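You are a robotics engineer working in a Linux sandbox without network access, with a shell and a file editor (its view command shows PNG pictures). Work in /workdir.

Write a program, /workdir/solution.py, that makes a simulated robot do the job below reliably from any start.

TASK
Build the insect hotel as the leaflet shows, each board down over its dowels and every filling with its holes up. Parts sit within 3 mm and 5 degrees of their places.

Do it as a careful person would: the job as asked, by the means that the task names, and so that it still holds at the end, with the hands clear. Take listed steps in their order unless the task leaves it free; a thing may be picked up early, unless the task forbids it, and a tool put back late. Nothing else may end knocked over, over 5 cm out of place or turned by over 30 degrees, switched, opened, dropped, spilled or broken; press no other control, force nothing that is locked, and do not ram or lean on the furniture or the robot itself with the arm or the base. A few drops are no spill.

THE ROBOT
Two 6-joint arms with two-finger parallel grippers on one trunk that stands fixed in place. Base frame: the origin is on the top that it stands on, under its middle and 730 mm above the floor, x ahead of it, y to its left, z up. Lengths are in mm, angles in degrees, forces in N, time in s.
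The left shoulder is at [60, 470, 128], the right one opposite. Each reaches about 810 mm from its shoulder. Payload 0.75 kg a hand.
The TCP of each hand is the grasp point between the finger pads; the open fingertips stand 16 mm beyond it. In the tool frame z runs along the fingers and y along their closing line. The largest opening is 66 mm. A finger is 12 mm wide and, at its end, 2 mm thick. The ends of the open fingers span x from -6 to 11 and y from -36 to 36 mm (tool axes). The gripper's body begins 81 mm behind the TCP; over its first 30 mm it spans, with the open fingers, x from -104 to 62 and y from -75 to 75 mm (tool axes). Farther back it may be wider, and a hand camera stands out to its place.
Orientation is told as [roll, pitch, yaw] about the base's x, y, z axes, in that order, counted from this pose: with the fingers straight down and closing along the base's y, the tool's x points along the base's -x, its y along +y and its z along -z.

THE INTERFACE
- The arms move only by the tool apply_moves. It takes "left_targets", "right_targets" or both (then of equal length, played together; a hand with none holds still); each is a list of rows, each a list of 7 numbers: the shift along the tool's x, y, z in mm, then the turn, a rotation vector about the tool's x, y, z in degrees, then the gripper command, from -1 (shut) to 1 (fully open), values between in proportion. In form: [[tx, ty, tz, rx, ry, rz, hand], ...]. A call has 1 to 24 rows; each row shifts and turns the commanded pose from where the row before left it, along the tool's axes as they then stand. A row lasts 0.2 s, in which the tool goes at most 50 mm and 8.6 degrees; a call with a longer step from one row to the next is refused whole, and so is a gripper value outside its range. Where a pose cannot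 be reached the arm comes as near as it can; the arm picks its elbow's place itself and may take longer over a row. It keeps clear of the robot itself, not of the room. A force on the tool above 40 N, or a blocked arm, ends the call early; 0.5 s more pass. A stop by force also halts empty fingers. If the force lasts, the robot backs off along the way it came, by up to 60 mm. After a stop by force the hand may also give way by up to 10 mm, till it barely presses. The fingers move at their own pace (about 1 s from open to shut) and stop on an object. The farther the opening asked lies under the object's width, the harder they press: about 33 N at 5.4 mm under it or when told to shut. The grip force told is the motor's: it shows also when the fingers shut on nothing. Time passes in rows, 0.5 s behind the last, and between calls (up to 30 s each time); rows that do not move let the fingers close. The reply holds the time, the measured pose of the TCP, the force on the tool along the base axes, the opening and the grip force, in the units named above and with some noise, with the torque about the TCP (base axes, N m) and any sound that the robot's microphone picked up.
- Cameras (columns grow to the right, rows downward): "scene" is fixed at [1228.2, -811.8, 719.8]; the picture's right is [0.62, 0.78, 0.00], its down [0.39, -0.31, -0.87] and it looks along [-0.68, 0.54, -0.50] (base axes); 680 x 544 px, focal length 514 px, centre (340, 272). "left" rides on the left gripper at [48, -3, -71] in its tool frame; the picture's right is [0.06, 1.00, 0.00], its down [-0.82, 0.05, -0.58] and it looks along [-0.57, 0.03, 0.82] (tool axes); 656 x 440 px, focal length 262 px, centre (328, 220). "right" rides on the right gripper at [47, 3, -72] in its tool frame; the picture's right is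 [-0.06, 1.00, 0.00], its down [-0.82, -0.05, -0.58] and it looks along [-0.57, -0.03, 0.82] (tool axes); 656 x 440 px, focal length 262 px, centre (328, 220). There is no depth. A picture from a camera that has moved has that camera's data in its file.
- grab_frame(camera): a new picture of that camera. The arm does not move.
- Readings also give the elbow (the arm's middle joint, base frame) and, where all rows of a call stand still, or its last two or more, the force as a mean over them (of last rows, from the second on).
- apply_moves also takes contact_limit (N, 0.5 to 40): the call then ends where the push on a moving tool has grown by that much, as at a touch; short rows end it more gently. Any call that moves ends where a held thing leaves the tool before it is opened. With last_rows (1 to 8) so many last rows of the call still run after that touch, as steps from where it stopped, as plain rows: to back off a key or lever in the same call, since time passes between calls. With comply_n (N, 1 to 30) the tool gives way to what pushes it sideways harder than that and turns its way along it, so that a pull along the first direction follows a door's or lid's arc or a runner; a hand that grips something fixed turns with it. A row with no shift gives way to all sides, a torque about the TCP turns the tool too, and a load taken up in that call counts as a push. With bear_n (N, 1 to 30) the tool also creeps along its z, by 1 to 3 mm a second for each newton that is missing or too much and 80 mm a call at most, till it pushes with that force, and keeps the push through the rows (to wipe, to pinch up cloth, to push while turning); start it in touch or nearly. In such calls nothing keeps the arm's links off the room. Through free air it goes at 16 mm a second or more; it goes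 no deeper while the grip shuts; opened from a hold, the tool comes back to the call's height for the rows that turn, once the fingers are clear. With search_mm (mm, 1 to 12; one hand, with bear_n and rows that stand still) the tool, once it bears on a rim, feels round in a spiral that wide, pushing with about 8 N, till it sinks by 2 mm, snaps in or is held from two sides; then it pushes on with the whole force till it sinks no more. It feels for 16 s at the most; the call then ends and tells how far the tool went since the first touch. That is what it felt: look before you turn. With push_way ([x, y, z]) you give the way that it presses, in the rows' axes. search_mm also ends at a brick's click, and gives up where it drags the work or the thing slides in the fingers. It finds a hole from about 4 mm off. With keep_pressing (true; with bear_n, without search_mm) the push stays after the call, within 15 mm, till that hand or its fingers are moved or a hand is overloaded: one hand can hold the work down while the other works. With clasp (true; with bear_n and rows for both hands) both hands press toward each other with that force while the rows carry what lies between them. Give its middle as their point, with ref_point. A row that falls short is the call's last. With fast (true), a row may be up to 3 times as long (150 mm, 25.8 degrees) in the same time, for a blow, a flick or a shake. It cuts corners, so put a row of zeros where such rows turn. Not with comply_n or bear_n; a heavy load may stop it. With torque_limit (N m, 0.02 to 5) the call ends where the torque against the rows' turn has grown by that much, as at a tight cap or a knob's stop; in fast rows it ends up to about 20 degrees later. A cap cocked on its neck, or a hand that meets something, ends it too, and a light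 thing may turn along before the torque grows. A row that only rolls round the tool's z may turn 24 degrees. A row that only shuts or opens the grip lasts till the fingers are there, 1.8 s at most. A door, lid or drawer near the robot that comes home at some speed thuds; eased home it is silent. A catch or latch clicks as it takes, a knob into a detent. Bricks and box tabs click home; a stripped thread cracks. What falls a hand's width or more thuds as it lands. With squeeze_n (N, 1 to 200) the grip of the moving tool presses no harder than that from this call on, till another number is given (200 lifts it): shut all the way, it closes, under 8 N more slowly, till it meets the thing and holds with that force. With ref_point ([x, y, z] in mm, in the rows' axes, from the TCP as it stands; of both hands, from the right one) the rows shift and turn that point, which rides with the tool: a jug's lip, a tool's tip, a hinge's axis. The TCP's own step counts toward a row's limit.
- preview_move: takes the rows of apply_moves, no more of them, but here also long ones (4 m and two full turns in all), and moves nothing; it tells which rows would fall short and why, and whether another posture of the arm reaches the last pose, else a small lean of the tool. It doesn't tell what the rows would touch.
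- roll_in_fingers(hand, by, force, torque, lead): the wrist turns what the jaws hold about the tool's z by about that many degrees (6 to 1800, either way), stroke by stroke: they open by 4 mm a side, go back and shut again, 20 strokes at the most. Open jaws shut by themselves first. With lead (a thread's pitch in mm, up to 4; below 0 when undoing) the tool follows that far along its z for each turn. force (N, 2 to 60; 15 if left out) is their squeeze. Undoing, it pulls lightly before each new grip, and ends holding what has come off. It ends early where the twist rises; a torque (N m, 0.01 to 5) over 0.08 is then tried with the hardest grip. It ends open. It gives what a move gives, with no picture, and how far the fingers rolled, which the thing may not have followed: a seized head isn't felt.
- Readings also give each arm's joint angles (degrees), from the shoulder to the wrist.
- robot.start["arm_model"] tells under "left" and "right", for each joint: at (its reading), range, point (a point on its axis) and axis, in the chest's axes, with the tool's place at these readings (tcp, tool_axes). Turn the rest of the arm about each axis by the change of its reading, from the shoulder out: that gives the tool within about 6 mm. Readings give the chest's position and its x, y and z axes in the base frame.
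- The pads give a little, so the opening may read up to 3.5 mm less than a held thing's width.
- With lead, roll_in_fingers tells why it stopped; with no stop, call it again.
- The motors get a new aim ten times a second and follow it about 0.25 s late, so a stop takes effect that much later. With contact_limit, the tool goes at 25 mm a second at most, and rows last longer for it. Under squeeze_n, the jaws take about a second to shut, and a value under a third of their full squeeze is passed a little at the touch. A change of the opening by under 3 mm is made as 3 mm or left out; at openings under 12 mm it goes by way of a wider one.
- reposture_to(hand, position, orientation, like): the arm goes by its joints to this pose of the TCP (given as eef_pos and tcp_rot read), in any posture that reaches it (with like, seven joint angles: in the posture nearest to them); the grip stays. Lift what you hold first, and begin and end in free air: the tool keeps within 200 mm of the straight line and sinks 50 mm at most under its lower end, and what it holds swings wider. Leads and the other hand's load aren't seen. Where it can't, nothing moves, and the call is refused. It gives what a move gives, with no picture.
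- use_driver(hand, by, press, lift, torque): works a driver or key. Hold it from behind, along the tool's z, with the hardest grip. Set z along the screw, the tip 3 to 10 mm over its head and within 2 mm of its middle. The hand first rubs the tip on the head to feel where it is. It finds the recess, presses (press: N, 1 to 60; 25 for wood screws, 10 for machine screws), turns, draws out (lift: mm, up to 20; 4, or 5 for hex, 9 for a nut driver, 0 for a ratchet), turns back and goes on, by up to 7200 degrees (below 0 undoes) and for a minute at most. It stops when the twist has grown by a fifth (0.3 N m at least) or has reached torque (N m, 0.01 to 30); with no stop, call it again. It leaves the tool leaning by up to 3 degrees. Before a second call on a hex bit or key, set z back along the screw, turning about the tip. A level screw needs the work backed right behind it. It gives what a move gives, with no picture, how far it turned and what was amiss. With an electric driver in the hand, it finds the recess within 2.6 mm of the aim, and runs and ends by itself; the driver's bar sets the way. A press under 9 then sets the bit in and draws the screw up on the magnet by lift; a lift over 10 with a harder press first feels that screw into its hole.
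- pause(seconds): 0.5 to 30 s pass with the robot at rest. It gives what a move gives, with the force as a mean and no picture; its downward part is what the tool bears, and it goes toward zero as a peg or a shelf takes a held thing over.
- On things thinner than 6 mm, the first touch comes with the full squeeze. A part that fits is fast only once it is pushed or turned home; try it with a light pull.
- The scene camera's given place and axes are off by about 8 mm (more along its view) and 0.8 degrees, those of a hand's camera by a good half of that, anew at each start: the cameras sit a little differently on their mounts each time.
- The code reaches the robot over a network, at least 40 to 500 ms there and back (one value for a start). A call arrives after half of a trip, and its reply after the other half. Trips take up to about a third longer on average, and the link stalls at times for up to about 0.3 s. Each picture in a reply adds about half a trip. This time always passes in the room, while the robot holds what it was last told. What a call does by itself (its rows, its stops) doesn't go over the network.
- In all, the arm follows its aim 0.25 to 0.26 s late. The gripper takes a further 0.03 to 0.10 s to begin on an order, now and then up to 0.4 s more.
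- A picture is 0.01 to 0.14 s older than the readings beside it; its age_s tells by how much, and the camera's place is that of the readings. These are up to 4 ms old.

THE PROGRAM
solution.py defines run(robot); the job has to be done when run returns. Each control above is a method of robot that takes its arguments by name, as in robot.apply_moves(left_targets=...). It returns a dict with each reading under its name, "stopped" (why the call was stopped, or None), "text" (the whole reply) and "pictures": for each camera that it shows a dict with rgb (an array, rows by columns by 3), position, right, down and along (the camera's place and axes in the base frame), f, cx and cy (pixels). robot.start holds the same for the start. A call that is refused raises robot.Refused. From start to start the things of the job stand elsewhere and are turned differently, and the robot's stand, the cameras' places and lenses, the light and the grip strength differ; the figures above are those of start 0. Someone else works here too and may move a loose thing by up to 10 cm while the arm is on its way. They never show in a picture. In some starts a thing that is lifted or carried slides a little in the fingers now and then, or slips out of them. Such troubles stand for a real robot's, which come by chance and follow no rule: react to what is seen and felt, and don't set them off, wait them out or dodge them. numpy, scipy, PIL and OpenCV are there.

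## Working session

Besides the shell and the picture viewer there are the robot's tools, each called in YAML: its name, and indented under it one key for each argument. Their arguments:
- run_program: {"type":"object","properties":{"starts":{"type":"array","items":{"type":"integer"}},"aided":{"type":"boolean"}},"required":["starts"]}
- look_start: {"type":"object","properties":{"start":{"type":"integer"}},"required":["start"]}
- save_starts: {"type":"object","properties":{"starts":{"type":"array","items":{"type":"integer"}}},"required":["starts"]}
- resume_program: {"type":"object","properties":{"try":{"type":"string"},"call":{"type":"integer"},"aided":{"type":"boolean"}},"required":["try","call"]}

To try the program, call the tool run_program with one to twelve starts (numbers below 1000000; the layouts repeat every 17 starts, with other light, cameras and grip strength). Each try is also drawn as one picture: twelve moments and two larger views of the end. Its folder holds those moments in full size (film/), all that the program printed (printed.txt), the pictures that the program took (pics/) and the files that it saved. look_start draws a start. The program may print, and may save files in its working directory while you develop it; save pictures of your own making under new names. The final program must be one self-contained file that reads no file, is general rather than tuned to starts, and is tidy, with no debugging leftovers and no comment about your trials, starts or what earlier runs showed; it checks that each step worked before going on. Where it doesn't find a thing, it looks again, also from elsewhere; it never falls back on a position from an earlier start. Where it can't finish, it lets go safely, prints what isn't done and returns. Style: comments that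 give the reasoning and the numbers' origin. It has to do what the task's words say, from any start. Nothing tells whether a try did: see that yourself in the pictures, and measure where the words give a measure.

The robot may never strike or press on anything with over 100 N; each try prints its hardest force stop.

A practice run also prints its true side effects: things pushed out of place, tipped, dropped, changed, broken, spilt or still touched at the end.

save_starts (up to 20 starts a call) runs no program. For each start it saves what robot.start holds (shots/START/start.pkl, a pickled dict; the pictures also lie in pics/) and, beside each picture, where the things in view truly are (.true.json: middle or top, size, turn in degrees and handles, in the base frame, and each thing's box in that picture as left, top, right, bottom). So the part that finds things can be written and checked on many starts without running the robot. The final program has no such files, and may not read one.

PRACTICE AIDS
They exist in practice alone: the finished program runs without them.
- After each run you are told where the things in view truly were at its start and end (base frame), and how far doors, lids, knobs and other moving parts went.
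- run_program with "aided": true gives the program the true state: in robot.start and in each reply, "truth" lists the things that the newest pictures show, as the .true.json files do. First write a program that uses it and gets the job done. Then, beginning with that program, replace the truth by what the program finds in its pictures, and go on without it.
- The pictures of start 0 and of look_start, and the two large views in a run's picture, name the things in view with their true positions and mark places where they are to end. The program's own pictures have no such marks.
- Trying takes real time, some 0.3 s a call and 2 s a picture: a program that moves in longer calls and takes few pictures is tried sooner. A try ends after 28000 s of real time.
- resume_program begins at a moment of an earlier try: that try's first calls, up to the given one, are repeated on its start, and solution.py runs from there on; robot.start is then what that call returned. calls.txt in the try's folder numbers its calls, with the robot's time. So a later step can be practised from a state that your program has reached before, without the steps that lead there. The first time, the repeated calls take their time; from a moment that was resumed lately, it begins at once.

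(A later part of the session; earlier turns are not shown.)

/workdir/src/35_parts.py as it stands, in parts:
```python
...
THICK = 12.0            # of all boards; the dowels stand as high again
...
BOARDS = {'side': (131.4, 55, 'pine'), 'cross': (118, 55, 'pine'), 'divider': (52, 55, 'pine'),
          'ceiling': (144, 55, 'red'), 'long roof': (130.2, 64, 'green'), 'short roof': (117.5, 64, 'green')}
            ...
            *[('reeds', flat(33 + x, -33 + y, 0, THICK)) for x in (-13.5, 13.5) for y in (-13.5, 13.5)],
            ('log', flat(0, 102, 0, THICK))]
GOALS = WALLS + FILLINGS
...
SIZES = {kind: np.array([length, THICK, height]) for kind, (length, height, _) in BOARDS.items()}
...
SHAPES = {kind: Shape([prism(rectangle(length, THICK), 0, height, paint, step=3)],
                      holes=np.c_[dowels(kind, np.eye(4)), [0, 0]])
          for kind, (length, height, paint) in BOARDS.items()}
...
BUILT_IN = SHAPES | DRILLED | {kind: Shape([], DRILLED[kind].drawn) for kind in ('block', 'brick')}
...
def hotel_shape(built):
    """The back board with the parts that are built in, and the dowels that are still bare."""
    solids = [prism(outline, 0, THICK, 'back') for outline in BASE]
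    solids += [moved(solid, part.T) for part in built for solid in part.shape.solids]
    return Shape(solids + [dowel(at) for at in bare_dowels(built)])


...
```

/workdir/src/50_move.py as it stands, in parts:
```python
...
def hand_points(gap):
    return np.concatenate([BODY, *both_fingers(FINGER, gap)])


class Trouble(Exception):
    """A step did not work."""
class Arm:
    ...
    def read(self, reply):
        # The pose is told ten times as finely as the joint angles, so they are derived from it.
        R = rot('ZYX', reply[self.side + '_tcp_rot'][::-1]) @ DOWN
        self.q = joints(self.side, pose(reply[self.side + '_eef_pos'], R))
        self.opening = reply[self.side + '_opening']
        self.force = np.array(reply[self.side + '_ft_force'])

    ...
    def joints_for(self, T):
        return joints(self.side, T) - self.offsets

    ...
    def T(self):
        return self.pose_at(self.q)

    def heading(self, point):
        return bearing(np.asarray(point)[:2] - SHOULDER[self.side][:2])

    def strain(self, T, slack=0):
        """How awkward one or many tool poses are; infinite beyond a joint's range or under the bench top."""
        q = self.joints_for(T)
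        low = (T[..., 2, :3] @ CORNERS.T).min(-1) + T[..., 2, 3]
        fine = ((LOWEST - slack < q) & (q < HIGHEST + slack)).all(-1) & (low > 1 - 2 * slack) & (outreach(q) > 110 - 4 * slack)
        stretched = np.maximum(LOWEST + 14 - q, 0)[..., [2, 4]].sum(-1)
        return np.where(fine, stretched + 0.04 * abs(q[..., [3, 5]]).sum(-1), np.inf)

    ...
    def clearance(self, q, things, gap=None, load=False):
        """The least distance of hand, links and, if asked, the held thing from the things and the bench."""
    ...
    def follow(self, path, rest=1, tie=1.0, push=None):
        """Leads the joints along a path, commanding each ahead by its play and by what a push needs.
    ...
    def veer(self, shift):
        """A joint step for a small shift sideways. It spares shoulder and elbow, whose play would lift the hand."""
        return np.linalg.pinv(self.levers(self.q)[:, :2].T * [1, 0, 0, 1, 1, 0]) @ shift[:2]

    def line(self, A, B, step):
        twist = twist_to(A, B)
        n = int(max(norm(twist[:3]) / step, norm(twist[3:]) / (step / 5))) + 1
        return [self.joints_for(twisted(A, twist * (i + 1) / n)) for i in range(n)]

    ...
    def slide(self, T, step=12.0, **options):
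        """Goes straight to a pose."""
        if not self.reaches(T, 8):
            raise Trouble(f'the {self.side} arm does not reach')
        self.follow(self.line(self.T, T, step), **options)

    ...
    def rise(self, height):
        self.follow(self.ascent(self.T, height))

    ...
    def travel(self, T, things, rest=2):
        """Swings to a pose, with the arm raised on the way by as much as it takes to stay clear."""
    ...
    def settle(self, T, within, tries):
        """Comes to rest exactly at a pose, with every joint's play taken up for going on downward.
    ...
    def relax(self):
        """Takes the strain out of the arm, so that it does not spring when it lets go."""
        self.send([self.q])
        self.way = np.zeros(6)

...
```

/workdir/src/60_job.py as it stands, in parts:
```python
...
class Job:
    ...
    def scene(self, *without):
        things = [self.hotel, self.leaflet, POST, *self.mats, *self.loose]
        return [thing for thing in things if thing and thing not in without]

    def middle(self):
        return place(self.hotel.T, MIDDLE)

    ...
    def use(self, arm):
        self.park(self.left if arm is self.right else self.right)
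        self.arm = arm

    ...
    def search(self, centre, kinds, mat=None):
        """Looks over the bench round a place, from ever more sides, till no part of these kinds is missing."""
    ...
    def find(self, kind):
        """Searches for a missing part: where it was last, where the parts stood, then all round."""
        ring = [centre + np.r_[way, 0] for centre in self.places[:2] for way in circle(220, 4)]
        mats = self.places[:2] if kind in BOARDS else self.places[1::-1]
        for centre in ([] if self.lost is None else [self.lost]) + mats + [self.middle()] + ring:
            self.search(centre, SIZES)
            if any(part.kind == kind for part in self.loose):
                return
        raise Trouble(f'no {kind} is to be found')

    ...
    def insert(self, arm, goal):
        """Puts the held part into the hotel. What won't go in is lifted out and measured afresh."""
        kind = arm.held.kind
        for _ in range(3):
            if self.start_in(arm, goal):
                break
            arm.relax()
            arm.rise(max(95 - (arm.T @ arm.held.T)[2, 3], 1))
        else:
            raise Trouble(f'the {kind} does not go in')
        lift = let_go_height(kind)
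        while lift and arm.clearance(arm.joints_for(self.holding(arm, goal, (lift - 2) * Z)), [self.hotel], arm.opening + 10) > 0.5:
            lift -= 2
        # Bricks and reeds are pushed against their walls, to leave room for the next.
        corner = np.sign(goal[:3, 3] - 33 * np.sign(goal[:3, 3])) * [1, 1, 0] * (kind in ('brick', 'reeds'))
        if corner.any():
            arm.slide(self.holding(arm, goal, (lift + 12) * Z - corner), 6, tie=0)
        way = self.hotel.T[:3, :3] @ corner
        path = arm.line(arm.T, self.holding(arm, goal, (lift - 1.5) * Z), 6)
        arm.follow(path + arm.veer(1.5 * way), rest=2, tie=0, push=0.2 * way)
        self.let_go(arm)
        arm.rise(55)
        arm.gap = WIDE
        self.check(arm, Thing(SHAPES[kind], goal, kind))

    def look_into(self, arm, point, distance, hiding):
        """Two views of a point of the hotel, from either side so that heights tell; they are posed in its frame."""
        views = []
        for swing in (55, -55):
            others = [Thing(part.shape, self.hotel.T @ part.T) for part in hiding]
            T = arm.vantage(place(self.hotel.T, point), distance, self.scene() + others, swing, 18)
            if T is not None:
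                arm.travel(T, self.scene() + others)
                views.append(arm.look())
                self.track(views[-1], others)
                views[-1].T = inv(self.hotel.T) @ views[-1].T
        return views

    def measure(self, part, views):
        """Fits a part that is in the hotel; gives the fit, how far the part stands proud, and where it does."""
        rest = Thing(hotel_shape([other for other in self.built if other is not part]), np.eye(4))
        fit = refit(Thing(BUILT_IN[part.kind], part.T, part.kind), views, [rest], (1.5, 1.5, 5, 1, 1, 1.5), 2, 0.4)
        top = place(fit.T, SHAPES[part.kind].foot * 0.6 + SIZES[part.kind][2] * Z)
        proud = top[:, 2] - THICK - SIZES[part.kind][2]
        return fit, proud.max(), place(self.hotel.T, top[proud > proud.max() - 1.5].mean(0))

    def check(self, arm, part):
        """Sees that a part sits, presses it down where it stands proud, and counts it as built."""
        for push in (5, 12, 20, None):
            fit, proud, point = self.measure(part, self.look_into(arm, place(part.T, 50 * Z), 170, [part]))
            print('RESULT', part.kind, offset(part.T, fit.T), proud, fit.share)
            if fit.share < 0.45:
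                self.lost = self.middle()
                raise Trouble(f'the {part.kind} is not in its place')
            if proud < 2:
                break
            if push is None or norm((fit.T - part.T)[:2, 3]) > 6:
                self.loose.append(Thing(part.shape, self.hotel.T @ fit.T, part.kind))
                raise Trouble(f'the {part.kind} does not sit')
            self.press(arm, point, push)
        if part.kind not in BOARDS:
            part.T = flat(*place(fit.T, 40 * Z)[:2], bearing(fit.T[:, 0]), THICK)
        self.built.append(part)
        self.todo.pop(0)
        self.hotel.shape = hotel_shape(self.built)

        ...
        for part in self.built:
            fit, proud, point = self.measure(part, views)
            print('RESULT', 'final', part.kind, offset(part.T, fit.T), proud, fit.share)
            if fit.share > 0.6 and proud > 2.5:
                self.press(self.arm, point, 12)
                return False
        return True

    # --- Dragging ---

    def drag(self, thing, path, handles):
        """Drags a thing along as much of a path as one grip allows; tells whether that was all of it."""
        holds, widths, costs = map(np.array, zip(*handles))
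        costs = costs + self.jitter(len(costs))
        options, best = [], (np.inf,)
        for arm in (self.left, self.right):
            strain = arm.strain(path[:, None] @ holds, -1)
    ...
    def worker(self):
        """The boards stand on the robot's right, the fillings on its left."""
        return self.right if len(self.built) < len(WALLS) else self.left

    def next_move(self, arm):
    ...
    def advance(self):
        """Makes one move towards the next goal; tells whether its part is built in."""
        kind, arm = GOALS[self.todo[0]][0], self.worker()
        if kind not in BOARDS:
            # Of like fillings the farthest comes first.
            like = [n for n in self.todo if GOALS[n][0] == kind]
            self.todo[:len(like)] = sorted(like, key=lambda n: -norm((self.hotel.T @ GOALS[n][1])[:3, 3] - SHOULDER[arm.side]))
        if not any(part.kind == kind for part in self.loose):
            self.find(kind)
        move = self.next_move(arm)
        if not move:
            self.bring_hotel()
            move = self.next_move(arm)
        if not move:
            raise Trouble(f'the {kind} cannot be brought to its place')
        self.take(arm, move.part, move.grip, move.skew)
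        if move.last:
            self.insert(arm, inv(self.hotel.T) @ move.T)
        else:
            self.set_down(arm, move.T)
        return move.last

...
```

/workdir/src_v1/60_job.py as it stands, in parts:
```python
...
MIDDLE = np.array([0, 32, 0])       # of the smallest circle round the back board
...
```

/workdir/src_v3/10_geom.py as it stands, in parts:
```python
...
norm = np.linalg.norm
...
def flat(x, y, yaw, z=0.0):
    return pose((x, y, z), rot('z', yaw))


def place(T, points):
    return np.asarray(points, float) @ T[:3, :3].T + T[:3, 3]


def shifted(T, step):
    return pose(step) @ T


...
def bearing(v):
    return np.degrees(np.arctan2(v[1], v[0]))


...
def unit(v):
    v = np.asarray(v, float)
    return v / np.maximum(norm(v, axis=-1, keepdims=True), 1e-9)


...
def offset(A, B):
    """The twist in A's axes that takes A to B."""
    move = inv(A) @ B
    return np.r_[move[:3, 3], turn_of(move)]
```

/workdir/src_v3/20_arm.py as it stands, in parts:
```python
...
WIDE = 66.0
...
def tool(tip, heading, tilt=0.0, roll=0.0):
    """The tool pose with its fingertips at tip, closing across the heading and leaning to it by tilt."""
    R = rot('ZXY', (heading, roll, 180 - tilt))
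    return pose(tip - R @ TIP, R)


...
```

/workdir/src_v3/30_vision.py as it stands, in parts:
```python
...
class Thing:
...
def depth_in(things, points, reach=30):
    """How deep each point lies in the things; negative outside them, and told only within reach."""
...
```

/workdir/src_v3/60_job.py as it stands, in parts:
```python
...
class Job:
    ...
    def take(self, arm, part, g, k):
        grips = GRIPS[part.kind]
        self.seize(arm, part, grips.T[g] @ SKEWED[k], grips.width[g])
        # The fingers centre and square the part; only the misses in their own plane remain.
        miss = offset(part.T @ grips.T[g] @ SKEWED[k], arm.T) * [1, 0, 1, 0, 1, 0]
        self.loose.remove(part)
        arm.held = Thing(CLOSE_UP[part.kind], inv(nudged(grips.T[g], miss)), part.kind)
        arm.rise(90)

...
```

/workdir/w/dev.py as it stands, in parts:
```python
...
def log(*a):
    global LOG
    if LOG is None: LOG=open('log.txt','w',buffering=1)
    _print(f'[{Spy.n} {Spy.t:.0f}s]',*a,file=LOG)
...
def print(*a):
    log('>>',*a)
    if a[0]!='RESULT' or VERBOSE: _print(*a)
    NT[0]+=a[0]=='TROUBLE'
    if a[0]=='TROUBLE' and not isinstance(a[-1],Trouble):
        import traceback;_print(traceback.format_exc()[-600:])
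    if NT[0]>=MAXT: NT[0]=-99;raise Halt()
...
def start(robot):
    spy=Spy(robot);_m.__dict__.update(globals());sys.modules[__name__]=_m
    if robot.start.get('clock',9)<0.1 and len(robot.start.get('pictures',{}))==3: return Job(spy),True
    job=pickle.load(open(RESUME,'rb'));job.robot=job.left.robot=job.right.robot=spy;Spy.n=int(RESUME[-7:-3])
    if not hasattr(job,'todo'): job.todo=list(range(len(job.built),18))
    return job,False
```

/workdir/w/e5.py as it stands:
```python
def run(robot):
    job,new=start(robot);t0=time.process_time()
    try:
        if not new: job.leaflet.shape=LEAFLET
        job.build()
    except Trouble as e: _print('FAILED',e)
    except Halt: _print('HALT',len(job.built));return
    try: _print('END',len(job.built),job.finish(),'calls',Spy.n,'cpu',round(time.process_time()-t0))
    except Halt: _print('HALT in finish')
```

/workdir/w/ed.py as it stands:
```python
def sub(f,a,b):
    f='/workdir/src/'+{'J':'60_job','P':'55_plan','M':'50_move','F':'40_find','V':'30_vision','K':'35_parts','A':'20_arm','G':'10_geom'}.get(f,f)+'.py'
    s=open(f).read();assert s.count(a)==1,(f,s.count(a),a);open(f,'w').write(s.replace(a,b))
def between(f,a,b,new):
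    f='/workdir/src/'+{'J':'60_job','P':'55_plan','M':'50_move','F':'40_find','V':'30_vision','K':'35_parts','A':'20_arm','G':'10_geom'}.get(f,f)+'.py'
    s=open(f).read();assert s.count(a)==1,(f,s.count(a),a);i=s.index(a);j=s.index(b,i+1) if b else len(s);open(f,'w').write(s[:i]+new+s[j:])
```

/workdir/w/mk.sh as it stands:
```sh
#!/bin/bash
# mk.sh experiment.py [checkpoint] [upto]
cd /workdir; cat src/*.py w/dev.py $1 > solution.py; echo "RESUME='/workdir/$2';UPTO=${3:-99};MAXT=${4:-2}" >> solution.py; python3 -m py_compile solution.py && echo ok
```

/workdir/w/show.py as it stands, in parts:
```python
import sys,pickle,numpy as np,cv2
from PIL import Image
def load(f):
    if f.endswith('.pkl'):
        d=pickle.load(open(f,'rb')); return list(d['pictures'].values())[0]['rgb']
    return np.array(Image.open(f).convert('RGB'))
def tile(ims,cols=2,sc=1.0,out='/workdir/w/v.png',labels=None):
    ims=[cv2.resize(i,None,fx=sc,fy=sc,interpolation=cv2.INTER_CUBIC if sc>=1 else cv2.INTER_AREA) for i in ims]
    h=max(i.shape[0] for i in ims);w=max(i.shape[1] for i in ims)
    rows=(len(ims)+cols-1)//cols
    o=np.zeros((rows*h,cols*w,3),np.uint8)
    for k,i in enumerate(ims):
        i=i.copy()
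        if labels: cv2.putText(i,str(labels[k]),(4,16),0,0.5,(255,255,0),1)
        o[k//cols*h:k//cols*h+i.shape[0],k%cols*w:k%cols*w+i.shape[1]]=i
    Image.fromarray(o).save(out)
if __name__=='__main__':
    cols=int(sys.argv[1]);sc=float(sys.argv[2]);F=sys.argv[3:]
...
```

```bash
cd /workdir; export OMP_NUM_THREADS=1 OPENBLAS_NUM_THREADS=1; sed -i 's/CLOSE_UP/IN_HAND/g' w/b?.py; cat > /tmp/e.py <<'E'
exec(open('/workdir/w/ed.py').read())
sub('J',"""        self.check(arm, Thing(SHAPES[kind], goal, kind))

""","""        self.lost = self.middle()
        if not self.check(arm, Thing(SHAPES[kind], goal, kind), 0.5):
            raise Trouble(f'the {kind} is not in its place')

""")
sub('J',"""    def look_into(self, arm, point, distance, hiding):""","""    def look_into(self, arm, point, distance, hiding, angle=55):""")
sub('J',"for swing in (55, -55):","for swing in (angle, -angle):")
sub('J',"""(1.5, 1.5, 5, 1, 1, 1.5), 2, 0.4)""","""(1.5, 1.5, 5, 1, 1, 1.5), 2,
                    0.4 * bool(BUILT_IN[part.kind].solids))""")
between('J',"    def check(","    # --- Dragging",'''    def check(self, arm, part, share):
        """Tells whether at least this share of a part shows in its place; if so, sees that it sits and counts it as built."""
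        for push in (5, 12, 20, None):
            for distance, angle in ((170, 55), (135, 25)):
                fit, proud, point = self.measure(part, self.look_into(arm, place(part.T, 50 * Z), distance, [part], angle))
                off = (place(fit.T, 35 * Z) - place(part.T, 35 * Z)) * [1, 1, 0]
                print('RESULT', part.kind, offset(part.T, fit.T), proud, fit.share)
                if fit.share > share + 0.05 and fit.count > 20 and norm(off) < 6:
                    break
            if fit.share < share or fit.count < 20:
                return False
            astray = part.kind == 'log' and abs(off[0]) > 1.8 and push
            if proud < 2 and norm(off) < 6 and not astray:
                break
            if push is None or norm(off) > 6:
                self.loose.append(Thing(part.shape, self.hotel.T @ fit.T, part.kind))
                raise Trouble(f'the {part.kind} does not sit')
            if proud < 2:
                self.centre_log(arm, Thing(part.shape, self.hotel.T @ fit.T), off)
            else:
                self.poke(arm, point + 10 * Z, -10 * Z, push)
        if part.kind not in BOARDS:
            part.T = flat(*place(fit.T, 40 * Z)[:2], bearing(fit.T[:, 0]), THICK)
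        self.built.append(part)
        self.todo.pop(0)
        self.hotel.shape, self.lost = hotel_shape(self.built), None
        return True

    def pointing(self, arm, point):
        """A tool pose in which the shut fingertips are at this point and the hand is clear of the hotel."""
        options = [(swing, tilt) for swing in range(-90, 91, 30) for tilt in range(0, 50, 5)]
        poses = np.array([tool(point, arm.heading(point) + swing, tilt) for swing, tilt in options])
        costs = arm.strain(poses) + arm.strain(shifted(poses, 30 * Z)) + abs(np.array(options)) @ (0.05, 0.2)
        for n in np.flatnonzero(np.isfinite(costs)):
            costs[n] += 20 * max(4 - arm.clearance(arm.joints_for(poses[n]), self.scene(), 0), 0)
        return poses[costs.argmin()]

    def poke(self, arm, point, step, force):
        """Comes down to a point with the shut fingers, and from there pushes by a step and with a force."""
        T, arm.gap = self.pointing(arm, point), 0
        arm.travel(shifted(T, 30 * Z), self.scene())
        arm.slide(shifted(T, 3 * Z), 8)
        arm.settle(T, 1, 2)
        path = arm.line(arm.T, shifted(T, step * [0, 0, 1]), 5) + arm.veer(step)
        arm.follow(path, rest=4, tie=0, push=force * unit(step))
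        arm.relax()
        arm.rise(50)
        arm.gap = WIDE

    def centre_log(self, arm, log, off):
        """Pushes the log out of one of the gable's two sharp corners, where alone it can be over 3 mm off."""
        corner = self.hotel.T[:3, :3] @ unit((np.sign(off[0]), -0.41, 0))
        point = place(log.T, 44 * Z) + 39 * corner
        gap = -depth_in([log], place(self.pointing(arm, point), hand_points(0))).max()
        self.poke(arm, point, -(gap + norm(off)) * corner, 0.3)

    def inspect(self):
        """Looks the finished hotel over and presses down what has come up; tells whether all sits."""
        self.use(self.worker())
        views = self.look_into(self.arm, MIDDLE + 50 * Z, 200, [])
        for part in self.built:
            fit, proud, point = self.measure(part, views)
            print('RESULT', 'final', part.kind, offset(part.T, fit.T), proud, fit.share)
            if fit.share > 0.6 and proud > 2.5:
                self.poke(self.arm, point + 10 * Z, -10 * Z, 12)
                return False
        return True

''')
sub('J',"""        if not any(part.kind == kind for part in self.loose):
            self.find(kind)
        move = self.next_move(arm)
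""","""        if self.lost is not None and norm((self.lost - self.middle())[:2]) < 150:
            # What has slipped out of the fingers over the hotel may have fallen into its place.
            self.use(arm)
            if self.check(arm, Thing(SHAPES[kind], GOALS[self.todo[0]][1], kind), 0.62):
                return True
        if self.lost is not None:
            self.search(self.lost, SIZES)
            self.lost = None
        if not any(part.kind == kind for part in self.loose):
            self.find(kind)
        move = self.next_move(arm)
""")
sub('J','''        """Searches for a missing part: where it was last, where the parts stood, then all round."""''','''        """Searches for a missing part: where the parts stood, at the hotel, then all round."""''')
sub('J',"for centre in ([] if self.lost is None else [self.lost]) + mats + [self.middle()] + ring:","for centre in mats + [self.middle()] + ring:")
sub('K',"('log', flat(0, 102, 0, THICK))]","('log', flat(0, 102.5, 0, THICK))]")
E
python3 /tmp/e.py; grep -n "def search" -A32 src/60_job.py | head -5; bash w/mk.sh w/e5.py none 99 5
```

```text
107:    def search(self, centre, kinds, mat=None):
108-        """Looks over the bench round a place, from ever more sides, till no part of these kinds is missing."""
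109-        arm, views = min(self.left, self.right, key=lambda arm: norm(centre - SHOULDER[arm.side])), []
110-        self.use(arm)
111-        looks = [(-60, 110, -15), (-60, -110, 15), (70, -100, -30), (70, 100, 30), (-130, 0, 0), (140, 0, 0),
ok
```

run_program:
  starts: [3,4,9,11]

```text
start 3: the program ran to its end; ended at 332 s after 124 calls; force stops 0; side effects: none; picture: runs/029_start3/film.png
truly, at the start (base frame, mm): hotel back board middle [509.0, -101.0, 12.0], turned 96.0 degrees; hotel side board middle [574.0, -427.0, 37.0], turned 88.0 degrees; hotel side board middle [406.0, -421.0, 37.0], turned 88.0 degrees; hotel cross board middle [490.0, -424.0, 37.0], turned 88.0 degrees; hotel cross board middle [658.0, -429.0, 37.0], turned 88.0 degrees; hotel divider middle [596.0, -295.0, 37.0], turned 88.0 degrees; hotel divider middle [486.0, -292.0, 37.0], turned 88.0 degrees; hotel ceiling board middle [532.0, -425.0, 37.0], turned 88.0 degrees; long roof board middle [448.0, -423.0, 41.0], turned 88.0 degrees; short roof board middle [616.0, -428.0, 41.0], turned 88.0 degrees; drilled nest block middle [621.0, 166.0, 34.0], turned 113.0 degrees; drilled nest block middle [470.0, 309.0, 34.0], turned 149.0 degrees; clay nest brick middle [619.0, 324.0, 34.0], turned 30.0 degrees; clay nest brick middle [397.0, 231.0, 34.0], turned 98.0 degrees; reed bundle middle [686.0, 246.0, 13.0], turned 87.0 degrees; reed bundle middle [554.0, 76.0, 25.0], turned 149.0 degrees
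truly, at the end (base frame, mm): hotel back board middle [509.0, -101.0, 12.0], turned 96.0 degrees; hotel side board middle [574.0, -427.0, 37.0], turned 88.0 degrees; hotel side board middle [406.0, -421.0, 37.0], turned 88.0 degrees; hotel cross board middle [490.0, -424.0, 37.0], turned 88.0 degrees; hotel cross board middle [658.0, -429.0, 37.0], turned 88.0 degrees; hotel divider middle [596.0, -295.0, 37.0], turned 88.0 degrees; hotel divider middle [486.0, -292.0, 37.0], turned 88.0 degrees; hotel ceiling board middle [532.0, -425.0, 37.0], turned 88.0 degrees; long roof board middle [448.0, -423.0, 41.0], turned 88.0 degrees; short roof board middle [616.0, -428.0, 41.0], turned 88.0 degrees; drilled nest block middle [621.0, 166.0, 34.0], turned 113.0 degrees; drilled nest block middle [470.0, 309.0, 34.0], turned 149.0 degrees; clay nest brick middle [619.0, 324.0, 34.0], turned 30.0 degrees; clay nest brick middle [397.0, 231.0, 34.0], turned 98.0 degrees; reed bundle middle [686.0, 246.0, 13.0], turned 87.0 degrees; reed bundle middle [554.0, 76.0, 25.0], turned 149.0 degrees
TROUBLE 0 the right arm stopped: out of reach
TROUBLE 0 the right arm stopped: out of reach
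TROUBLE 0 the right arm stopped: out of reach
TROUBLE 0 the right arm stopped: out of reach
TROUBLE 0 the right arm stopped: out of reach
HALT 0

start 4: the program ran to its end; ended at 1565 s after 957 calls; force stops 0; side effects: none; picture: runs/029_start4/film.png
truly, at the start (base frame, mm): hotel back board middle [403.0, -2.0, 12.0], turned -29.0 degrees; hotel side board middle [179.0, -266.0, 37.0], turned 43.0 degrees; hotel side board middle [65.0, -144.0, 37.0], turned 43.0 degrees; hotel cross board middle [122.0, -205.0, 37.0], turned 43.0 degrees; hotel cross board middle [237.0, -327.0, 37.0], turned 43.0 degrees; hotel divider middle [288.0, -189.0, 37.0], turned 43.0 degrees; hotel divider middle [213.0, -109.0, 37.0], turned 43.0 degrees; hotel ceiling board middle [151.0, -235.0, 37.0], turned 43.0 degrees; long roof board middle [93.0, -174.0, 41.0], turned 43.0 degrees; short roof board middle [208.0, -297.0, 41.0], turned 43.0 degrees; drilled nest block middle [657.0, 74.0, 34.0], turned -133.0 degrees; drilled nest block middle [674.0, 321.0, 34.0], turned -83.0 degrees; clay nest brick middle [715.0, 226.0, 34.0], turned -70.0 degrees; clay nest brick middle [574.0, 317.0, 34.0], turned -96.0 degrees; reed bundle middle [704.0, 140.0, 34.0], turned -177.0 degrees; reed bundle middle [541.0, 163.0, 34.0], turned -175.0 degrees
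truly, at the end (base frame, mm): hotel back board middle [370.0, -22.0, 12.0], turned -123.0 degrees; hotel side board middle [364.0, 61.0, 40.0], turned -33.0 degrees; hotel side board middle [291.0, -49.0, 40.0], turned 147.0 degrees; hotel cross board middle [333.0, 2.0, 40.0], turned 57.0 degrees; hotel cross board middle [277.0, 38.0, 40.0], turned 57.0 degrees; hotel divider middle [305.0, 20.0, 40.0], turned 147.0 degrees; hotel divider middle [360.0, -16.0, 40.0], turned 147.0 degrees; hotel ceiling board middle [388.0, -34.0, 40.0], turned 57.0 degrees; long roof board middle [449.0, -25.0, 44.0], turned 102.0 degrees; short roof board middle [396.0, -95.0, 44.0], turned 12.0 degrees; drilled nest block middle [323.0, 49.0, 37.0], turned 147.0 degrees; drilled nest block middle [342.0, -44.0, 37.0], turned -123.0 degrees; clay nest brick middle [367.0, 19.0, 37.0], turned -123.0 degrees; clay nest brick middle [389.0, 5.0, 37.0], turned -123.0 degrees; reed bundle middle [283.0, 12.0, 37.0], turned 113.0 degrees; reed bundle middle [306.0, -4.0, 37.0], turned 151.0 degrees
found 18 {} 2
END 18 [] calls 957 cpu 95

start 9: the program ran to its end; ended at 657 s after 239 calls; force stops 0; side effects: none; picture: runs/029_start9/film.png
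truly, at the start (base frame, mm): hotel back board middle [510.0, -11.0, 12.0], turned 90.0 degrees; hotel side board middle [621.0, -346.0, 37.0], turned 94.0 degrees; hotel side board middle [453.0, -357.0, 37.0], turned 94.0 degrees; hotel cross board middle [537.0, -351.0, 37.0], turned 94.0 degrees; hotel cross board middle [705.0, -341.0, 37.0], turned 94.0 degrees; hotel divider middle [631.0, -213.0, 37.0], turned 94.0 degrees; hotel divider middle [521.0, -220.0, 37.0], turned 94.0 degrees; hotel ceiling board middle [579.0, -349.0, 37.0], turned 94.0 degrees; long roof board middle [495.0, -354.0, 41.0], turned 94.0 degrees; short roof board middle [663.0, -344.0, 41.0], turned 94.0 degrees; drilled nest block middle [683.0, 157.0, 34.0], turned -96.0 degrees; drilled nest block middle [556.0, 370.0, 34.0], turned 19.0 degrees; clay nest brick middle [479.0, 389.0, 34.0], turned 60.0 degrees; clay nest brick middle [428.0, 261.0, 32.0], turned 23.0 degrees; reed bundle middle [658.0, 275.0, 34.0], turned 93.0 degrees; reed bundle middle [594.0, 211.0, 34.0], turned -53.0 degrees
truly, at the end (base frame, mm): hotel back board middle [459.0, -33.0, 12.0], turned 6.0 degrees; hotel side board middle [312.0, -436.0, 66.0], turned -11.0 degrees; hotel side board middle [398.0, -90.0, 40.0], turned 96.0 degrees; hotel cross board middle [537.0, -351.0, 37.0], turned 94.0 degrees; hotel cross board middle [705.0, -341.0, 37.0], turned 94.0 degrees; hotel divider middle [631.0, -213.0, 37.0], turned 94.0 degrees; hotel divider middle [521.0, -220.0, 37.0], turned 94.0 degrees; hotel ceiling board middle [579.0, -349.0, 37.0], turned 94.0 degrees; long roof board middle [495.0, -354.0, 41.0], turned 94.0 degrees; short roof board middle [663.0, -344.0, 41.0],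 turned 94.0 degrees; drilled nest block middle [683.0, 157.0, 34.0], turned -96.0 degrees; drilled nest block middle [556.0, 370.0, 34.0], turned 19.0 degrees; clay nest brick middle [479.0, 389.0, 34.0], turned 60.0 degrees; clay nest brick middle [428.0, 261.0, 32.0], turned 23.0 degrees; reed bundle middle [658.0, 275.0, 34.0], turned 93.0 degrees; reed bundle middle [594.0, 211.0, 34.0], turned -53.0 degrees
found 18 {} 2
TROUBLE 0 the hotel is not where it was
TROUBLE 0 the right arm stopped: stopped in row 5 (right hand): the held thing left the tool; the commanded pose is now the measured one
TROUBLE 0 the side is not where it was
TROUBLE 1 the side cannot be brought to its place
TROUBLE 1 the side cannot be brought to its place
HALT 1

start 11: the program ran to its end; ended at 1520 s after 864 calls; force stops 0; side effects: none; picture: runs/029_start11/film.png
truly, at the start (base frame, mm): hotel back board middle [401.0, -26.0, 12.0], turned 50.0 degrees; hotel side board middle [198.0, -255.0, 37.0], turned 44.0 degrees; hotel side board middle [81.0, -134.0, 37.0], turned 44.0 degrees; hotel cross board middle [140.0, -195.0, 37.0], turned 44.0 degrees; hotel cross board middle [256.0, -315.0, 37.0], turned 44.0 degrees; hotel divider middle [305.0, -176.0, 37.0], turned 44.0 degrees; hotel divider middle [229.0, -97.0, 37.0], turned 44.0 degrees; hotel ceiling board middle [169.0, -225.0, 37.0], turned 44.0 degrees; long roof board middle [110.0, -165.0, 41.0], turned 44.0 degrees; short roof board middle [227.0, -285.0, 41.0], turned 44.0 degrees; drilled nest block middle [619.0, 121.0, 34.0], turned 114.0 degrees; drilled nest block middle [662.0, 277.0, 34.0], turned 91.0 degrees; clay nest brick middle [722.0, 229.0, 34.0], turned 48.0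 degrees; clay nest brick middle [495.0, 320.0, 32.0], turned -69.0 degrees; reed bundle middle [730.0, 135.0, 13.0], turned -133.0 degrees; reed bundle middle [534.0, 125.0, 34.0], turned 153.0 degrees
truly, at the end (base frame, mm): hotel back board middle [408.0, -5.0, 12.0], turned 127.0 degrees; hotel side board middle [488.0, -26.0, 40.0], turned 37.0 degrees; hotel side board middle [408.0, 79.0, 40.0], turned 37.0 degrees; hotel cross board middle [443.0, 23.0, 40.0], turned 128.0 degrees; hotel cross board middle [496.0, 63.0, 40.0], turned 127.0 degrees; hotel divider middle [470.0, 43.0, 40.0], turned 38.0 degrees; hotel divider middle [417.0, 3.0, 40.0], turned 38.0 degrees; hotel ceiling board middle [391.0, -17.0, 40.0], turned 127.0 degrees; long roof board middle [379.0, -78.0, 44.0], turned 172.0 degrees; short roof board middle [330.0, -6.0, 44.0], turned 82.0 degrees; drilled nest block middle [396.0, 29.0, 37.0], turned 128.0 degrees; drilled nest block middle [491.0, 16.0, 37.0], turned 37.0 degrees; clay nest brick middle [426.0, -32.0, 37.0], turned -53.0 degrees; clay nest brick middle [447.0, -16.0, 37.0], turned -53.0 degrees; reed bundle middle [432.0, 69.0, 37.0], turned -41.0 degrees; reed bundle middle [448.0, 49.0, 37.0], turned 139.0 degrees
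found 18 {} 2
END 18 [] calls 864 cpu 97
```

```bash
cd /workdir; grep 'RESULT' runs/029_start4/log.txt | tail -21 | cut -c1-100 | awk '{$1="";$2="";print}' | sed -E 's/([0-9]\.[0-9]{2})[0-9]+/\1/g' | paste - - ; grep -B4 -m2 TROUBLE runs/029_start3/log.txt | cut -c1-420; grep -v 'settle\|fit ' runs/029_start9/log.txt | grep -B5 -A4 'TROUBLE' | cut -c1-150 | head -70
```

```text
  >> RESULT log [-3.9 -2.2 0.7 0.4 -0.4 0.6] 1.25 0.60	  >> RESULT log [ 1.1 0.2 0.7 0.1 0. -0.1] 1.12 0.51
  >> RESULT log [ 1.2 -0. 0.6 -0.1 0.2 0. ] 1.09 0.56	  >> RESULT final side [-0.2 0.5 0.2 0.3 -0. 0. ] 0.19 0.97
  >> RESULT final side [ 0.4 0.1 0.1 0.2 -0.2 -0.4] 0.20 1.0	  >> RESULT final cross [-0.2 -0.1 -0.1 -0.1 -0.1 -0. ] 0.03 0.97
  >> RESULT final cross [-0. -0.4 -0.2 -0.3 -0. 0.2] -0.20 0.98	  >> RESULT final divider [ 0.1 0.2 0.2 -0.1 0.2 -0.1] 0.30 0.93
  >> RESULT final divider [-0.5 -0.3 0.1 -0.3 0.2 0.2] 0.15 0.97	  >> RESULT final ceiling [ 0.1 -0.4 0.2 -0.3 -0.1 0.2] 0.26 0.81
  >> RESULT final long roof [-0.8 -0.2 -0.3 -0.2 -0. 0.1] -0.23 0.95	  >> RESULT final short roof [-0.5 0.5 -1. 1.7 0.7 -1.3] -0.48 0.96
  >> RESULT final block [-0.1 1.2 -0. 1. -1.7 0.1] 0.69 0.75	  >> RESULT final block [ 0.4 0.8 0.3 0.5 0.1 -0.2] 0.51 0.56
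  >> RESULT final brick [-0.3 -0.1 0.4 0.9 -0.3 0.4] 0.55 0.81	  >> RESULT final brick [-0.3 0.6 0.2 0.9 0.1 -0. ] 0.37 0.78
  >> RESULT final reeds [ 0.5 -0.3 -2.5 -0.4 0.8 -0.4] -2.42 0.59	  >> RESULT final reeds [-0.6 0.1 -1.6 0.4 1.2 -0.1] -1.46 0.63
  >> RESULT final reeds [ 1.5 0.5 -2.9 0.6 0.6 0.1] -2.75 0.81	  >> RESULT final reeds [ 0.3 0.9 -2.4 0.6 0.6 -0.3] -2.27 0.72
  >> RESULT final log [ 0. -0.5 0.5 0.1 0.1 0.3] 0.95 0.63	
[60 127s] r travel 19 [ 492. -249.  241.] err [ 1.8 -2.6 -4.2 -0.9  0.8 -0.3] dq [-24  87 -58 -34  83 -21] F [-6.8 -0.9 -4.2] op 66.1 
[63 150s] r travel 22 [ 490. -208.  194.] err [-0.   1.2  1.   0.2 -0.2  0.2] dq [  7  -5  -9  15 -10 -13] F [-7.3 -1.2 -3.5] op 66.1 
[66 157s] r travel 24 [ 454. -143.  192.] err [-0.3  0.3 -0.7 -0.6 -0.2 -0. ] dq [ 27  22 -18 -60  25  17] F [-7.5 -4.5 -4.6] op 66.1 
[68 181s] TEXT None ['right hand out of reach, approached as far as the arm can: row 12 (row 12: joint 5 at its end (1 is at the shoulder); short by 20.0 mm and 3.0 degrees)']
[68 181s] >> TROUBLE 0 the right arm stopped: out of reach
--
[76 201s] r travel 6 [ 353. -233.  296.] err [-3.3 -2.6  3.9  1.2 -0.7  0.1] dq [ -32 -155  118   63  -94  -35] F [5.  1.8 3.5] op 66.1 
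[78 206s] r travel 7 [ 452. -300.  287.] err [ 3.1  1.7 -5.2 -0.1  1.3  0. ] dq [ -6 144 -99  35  80  18] F [-6.5  1.4 -4.3] op 66.1 
[80 213s] r travel 14 [ 318. -115.  289.] err [-3.3  2.9 -3.6 -1.  -0.8 -0.2] dq [ 117   37   34 -136    6  108] F [-3.1 -3.9 -3.8] op 66.1 
[82 219s] TEXT None ['right hand out of reach, approached as far as the arm can: row 12 (row 12: joint 5 at its end (1 is at the shoulder); short by 16.0 mm and 2.0 degrees)']
[82 219s] >> TROUBLE 0 the right arm stopped: out of reach
[51 111s] CHECKPOINT 51
[51 111s] STEP bring_hotel 0
[52 121s] l travel 10 [381. 558. 332.] err [-2.   1.7  0.1 -1.2 -0.7 -0.1] dq [ 115  -56   66 -142  -45   73] F [7.9 2.6 5.5] op 66.1 
[53 126s] r travel 18 [528. -39.  98.] err [  2.2  -1.2 -12.3  -1.3  -0.   -0. ] dq [   8  124  -46 -106  -13    8] F [-9.8 -7.3 -1.3] op 48.1 
[55 128s] r travel 2 [526. -14.  60.] err [ 0.5  0.7  1.2  0.1 -0.2 -0.1] dq [  5   3 -26 -10  -1  13] F [-6.5 -4.6  0.5] op 48.1 
[56 128s] >> TROUBLE 0 the hotel is not where it was
[57 132s] r rise 9 [524. -16. 186.] err [ 1.  -0.9 -3.5 -0.7  0.6 -0.2] dq [  -6  147 -246  -44  164  101] F [ 1.  -1.1 -4.2] op 48.1 
[58 135s] r travel 9 [462. -90. 197.] err [-1.5 -1.9  0.9 -0.   0.   0.4] dq [ -8 -60  82  13 -20 -50] F [9.2 7.6 3.5] op 66.1 
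[59 135s] CHECKPOINT 59
[59 135s] STEP advance 0
--
[62 144s] r travel 2 [ 628. -394.  100.] err [ 0.1 -0.2 -3.1 -0.1 -0.  -0.1] dq [  2  -6  67 -15 -59 -29] F [14.6  0.  -0.1] op 22.9 
[65 148s] r slide 4 [ 627. -390.   64.] err [-0.7 -0.8 -0.7 -0.3  0.1 -0.1] dq [ -1 -14  31 -26  -9   4] F [-1.7 -0.2  1.2] op 22.9 
[66 150s] r grip 0 11.0
[67 152s] r rise 7 [ 627. -391.  153.] err [ 0.1 -0.2  1.3  0.5  0.4  0.1] dq [ -15  145 -291   73  161  102] F [ 1.5  0.3 -3.4] op 11.0 
[69 160s] TEXT stopped in row 5 (right hand): the held thing left the tool; the commanded pose is now the measured one ['stopped in row 5 (right hand)
[69 160s] >> TROUBLE 0 the right arm stopped: stopped in row 5 (right hand): the held thing left the tool; the commanded pose is now the measured one
[71 162s] r grip 10.0 9.9
[72 164s] r rise 4 [ 537. -110.  184.] err [-0.3 -1.1 -5.9 -0.6  0.5 -0.1] dq [-2 38 29 -7 17  1] F [-6.1 -7.8 -2.6] op 9.9 
[73 166s] r travel 7 [ 525. -116.  198.] err [ 1.   1.2  1.5  0.2 -0.2  0.3] dq [  0  36 -89  10  25 -32] F [-10.2  -7.4  -4.8] op 66.1 
[75 172s] r travel 6 [ 599. -170.  138.] err [ 0.3 -0.7 -1.6  0.5  0.1 -0.3] dq [-20 -23  84  52 -70 -14] F [2.8 1.2 3.3] op 66.1 
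--
[116 278s] r sink 32 False [  0.    0.2 -12.4  -0.2  -0.5   0.3] F [-3.5 -3.6 11.8]
[118 280s] r grip 65.4 65.5
[119 282s] r rise 5 [ 315. -424.  139.] err [-1.3 -1.9  4.4 -0.5  0.3  0.1] dq [ -2 -71  58 -46  47 -59] F [ 3.7  3.  -3.9] op 65.5 
[119 282s] TAKE side [ 287.5 -440.    67.2] [1. 0. 0.] grip 96 [-39.   0.  40.] way [-0.8  0.  -0.6] skew 0 fam 24
[121 289s] r travel 25 [ 336. -439.  209.] err [ 1.3  1.3 -4.3  1.   0.6  0.1] dq [-18  72  12  69 -29 -57] F [-6.4 -1.2 -2.5] op 22.9 
[122 289s] >> TROUBLE 0 the side is not where it was
[123 291s] r rise 1 [ 335. -439.  214.] err [-0.4 -0.5  3.6  0.1 -0.6  0.1] dq [ -5 -52 -24  -6  19 -15] F [-0.6 -0.4 -3.8] op 22.9 
[124 294s] r travel 11 [ 526. -117.  185.] err [  2.4   1.  -11.5  -1.5   0.5   0.1] dq [  24  189 -140  -88   81  -10] F [-8.1 -6.8 -2.5] op 66.1 
[126 301s] r travel 14 [ 129. -367.  275.] err [-8.8 -2.7 -1.5  1.3 -1.5 -0.4] dq [ 341 -269  148  -56  -72  360] F [2.8 2.4 2.8] op 66.1 
[128 305s] r travel 11 [ 322. -468.  271.] err [ 5.6  2.4 -4.8  0.3  0.9 -0.2] dq [ 30 148 -37  30 -23  56] F [-3.9  0.2 -2.7] op 66.1 
--
[227 596s] l travel 13 [553. 273. 241.] err [-1.5 -0.3 -0.9  0.5  0.2  0.2] dq [-25   2  14  41  31 -32] F [-8.3  3.6 -3.9] op 66.1 
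[229 612s] l travel 7 [385. 323. 272.] err [-1.9  2.9  2.6 -0.4 -0.2 -0. ] dq [ 45 -76  41 -28  -2  44] F [ 7.1 -3.6  3.5] op 66.1 
[231 615s] l travel 7 [583. 238. 239.] err [ 5.6 -1.9 -3.6  0.4 -0.2 -0.1] dq [  -9  237 -361   41  123   22] F [-12.3   5.1  -6.9] op 66.1 
[233 632s] l travel 10 [546. 345. 243.] err [-2.3  0.5  1.1 -0.3 -0.1  0.2] dq [  8 -65  78 -28 -25 -26] F [ 7.8 -2.9  2. ] op 66.1 
[235 638s] l travel 19 [470. 174. 257.] err [-2.3 -2.  -1.6  0.4  0.5 -0.4] dq [-36  40 -41   5  66  -5] F [-10.6   6.4  -6.7] op 66.1 
[236 638s] >> TROUBLE 1 the side cannot be brought to its place
[237 654s] l rise 1 [471. 173. 255.] err [-0.2 -2.2 -2.1  0.1  0.  -0.1] dq [-25  20   9   9 -24 -10] F [ 2.1 -0.5  1.7] op 66.1 
[238 657s] l travel 7 [379.  25. 178.] err [ 1.4  2.4  0.8  0.5 -1.1  0.4] dq [-21 -42  58 149 -38 -79] F [ 6.1 -8.4  2.8] op 66.1 
[239 657s] >> TROUBLE 1 the side cannot be brought to its place
```

View /workdir/runs/029_start4/film.png

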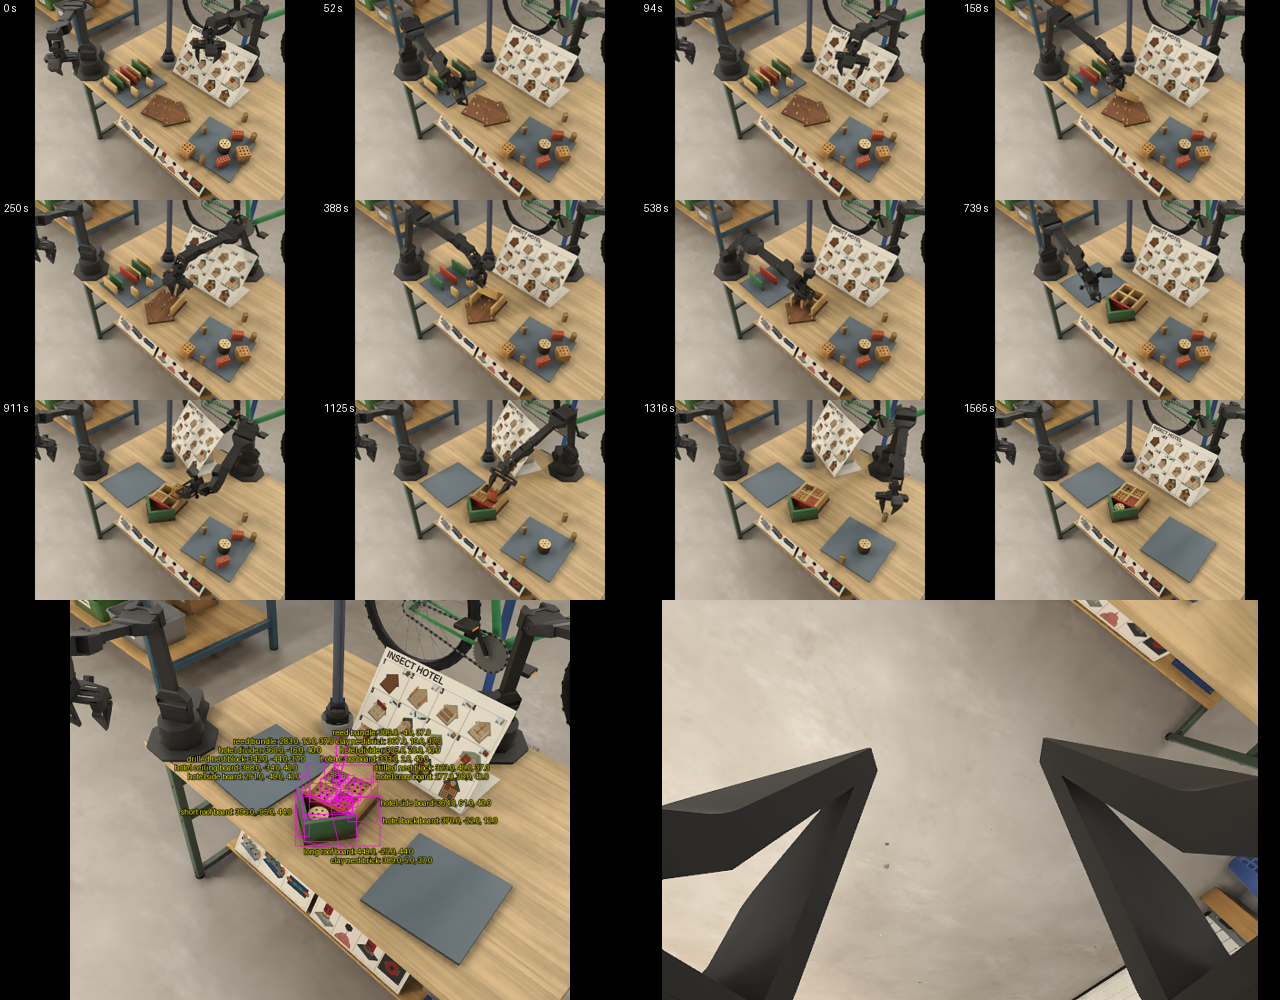

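```bash
cd /workdir; sed -n '64,70p' runs/029_start3/calls.txt | cut -c1-300; python3 - <<'E'
import pickle,numpy as np
np.set_printoptions(suppress=True,precision=1,linewidth=170)
s=pickle.load(open('/workdir/shots/3/start.pkl','rb'));print([j['range'] for j in s['arm_model']['right']['joints']] if 'joints' in s['arm_model']['right'] else s['arm_model']['right'])
for r in pickle.load(open('/workdir/runs/029_start3/shots.pk','rb'))[14:26]: print(r[0],r[1],r[2])
E
grep -A42 'TEXT stopped in row 5' runs/029_start9/log.txt | grep -v 'travel\|rise' | cut -c1-150 | tail -28; cd runs/029_start9; python3 ../../w/show.py 3 0.7 $(ls ov/*.jpg | awk -F'[/_]' '$2>=70 && $2<=123' | head -12)
```

```text
64 150.1 s grab_frame
65 155.5 s apply_moves
66 156.6 s apply_moves
67 156.7 s grab_frame
68 180.8 s apply_moves
69 181.9 s apply_moves
70 185.1 s apply_moves
{'at': [50.27, 9.16, 0.0, 68.32, 0.03, 103.13, 50.08], 'range': [[-175.0, 175.0], [-104.0, 70.0], [0.0, 0.0], [2.0, 178.0], [-175.0, 175.0], [-105.0, 126.0], [-175.0, 175.0]], 'point': [[60.0, -470.0, -48.0], [60.0, -470.0, 0.0], [60.0, -470.0, 0.0], [128.1, -388.0, 286.7], [252.9, -237.9, 330.1], [315.3, -162.8, 351.7], [314.6, -163.6, 247.0]], 'axis': [[0.0, 0.0, 1.0], [-0.769, 0.6392, 0.0], [0.0, 0.0, 0.0], [-0.769, 0.6392, 0.0], [0.624, 0.7508, 0.2167], [-0.7691, 0.6391, 0.0006], [-0.0073, -0.0079, -0.9999]], 'slides': [False, False, False, False, False, False, False], 'tcp': [314.0, -164.4, 152.0], 'tool_axes': [[-1.0, -0.0026, 0.0065], [-0.0027, 1.0, -0.0079], [-0.0065, -0.0079, -0.9999]]}
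38 right [ 34.6  -8.  122.8 -11.7  41.5 -25.3]
40 right [ 47.7  21.8  77.7 -28.3  85.   13.7]
42 right [ 41.   20.8  55.1 -11.5 108.4 -10.6]
44 right [ 24.2 -15.7 136.    4.9  31.2 -97.7]
47 right [ 38.2  -8.4  93.6  -1.9 105.  -56.2]
49 right [  0.1 -10.8  95.    5.4 105.6 -98.3]
51 right [ 22.6  13.   67.2 -10.3 104.6 -35.7]
53 right [  15.9    9.6   71.2   12.4  104.2 -118.4]
55 right [ 20.2 -15.9  97.7   1.1 114.8 -76.3]
57 right [ 19.2  19.6  56.5   1.8 105.2 -77.4]
59 right [  22.3    4.    79.1   14.8  103.9 -132.3]
61 right [ 16.    8.6  73.9 -12.2 106.6 -22.2]
[69 160s] TEXT stopped in row 5 (right hand): the held thing left the tool; the commanded pose is now the measured one ['stopped in row 5 (right hand)
[69 160s] >> TROUBLE 0 the right arm stopped: stopped in row 5 (right hand): the held thing left the tool; the commanded pose is now the measured one
[71 162s] r grip 10.0 9.9
[76 172s] fit 0076_7 hotel [ 0.6  0.5 -0.4 -0.3 -0.  -0.1] 413 0.71
[78 176s] fit 0078_8 hotel [-1.3  0.   0.7  0.4  0.2  0.3] 295 0.56
[78 176s] fit 0078_9 side [ 1.1 -0.  -0.7 -0.1  0.2  0. ] 253 0.06
[78 176s] >> RESULT side [ 1.1 -0.  -0.7 -0.1  0.2  0. ] -0.5698096138153232 0.05928853754940711
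[80 181s] fit 0080_0 hotel [ 0.8 -0.1 -0.6 -0.5 -0.1 -0.3] 300 0.63
[82 186s] fit 0082_1 hotel [-1.2  0.2  0.7  0.4  0.3  0.1] 250 0.57
[82 186s] fit 0082_2 side [-0.9  6.2 -3.2 -0.5  0.3  0.3] 194 0.2
[82 186s] >> RESULT side [-0.9  6.2 -3.2 -0.5  0.3  0.3] -2.9693999298875866 0.1958762886597938
[98 227s] TAKE side [587.3 -96.   24.6] [0.5 0.8 0.2] grip 204 [ 0.   0.  27.5] way [ 0.2  0.1 -1. ] skew -15 fam -1
[100 247s] fit 0100_3 side [ 0.   0.3 -2.3 -1.7  1.1  1.5] 93 0.96
[102 249s] fit 0102_4 side [ 0.  -2.   0.1 -2.7  0.   0.1] 91 0.95
[103 252s] r settle 4 [598. -83.  69.] err [ 0.5 -0.5  0.3  0.3 -0.   0.2] dq [-18 -13  29  52 -27 -58] F [-5.  -2.4  1.7] op 66.1 
[104 254s] r slide 4 [598. -81.  49.] err [ 0.4  1.5  4.9  0.3 -0.3  0.2] dq [  7 -24 -36   7  18 -11] F [1.4 0.2 3.6] op 66.1 
[105 256s] r settle 4 [597. -81.  43.] err [-0.6  1.  -1.1 -0.2  0.1  0. ] dq [ 14  23 -30 -17  23  18] F [ 0.2 -0.6  4.7] op 65.8 
[106 257s] r grip 0 55.7
[110 268s] fit 0110_5 side [-3.4 -2.5 -1.2  1.3 -3.9 -1. ] 51 0.75
[110 268s] fit 0110_6 side [ -2.3  -1.8  -1.    1.3  -4.  -10.7] 48 0.75
[110 268s] fit 0110_7 side [-2.3 -3.9 -1.3  0.6 -3.9  9.1] 51 0.71
[110 268s] fit 0110_8 side [ -1.4   0.3  -1.9   0.7  -0.3 -12.1] 49 0.53
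[110 268s] fit 0110_9 side [-5.5 -6.3 -1.6  0.7 -3.8 18.8] 52 0.58
[110 268s] fit 0110_0 side [  2.   -6.3   0.8   0.6   4.1 -10.7] 45 0.33
[110 268s] fit 0110_1 side [-1.3  0.1  0.6 -0.   2.7 11.9] 49 0.31
```

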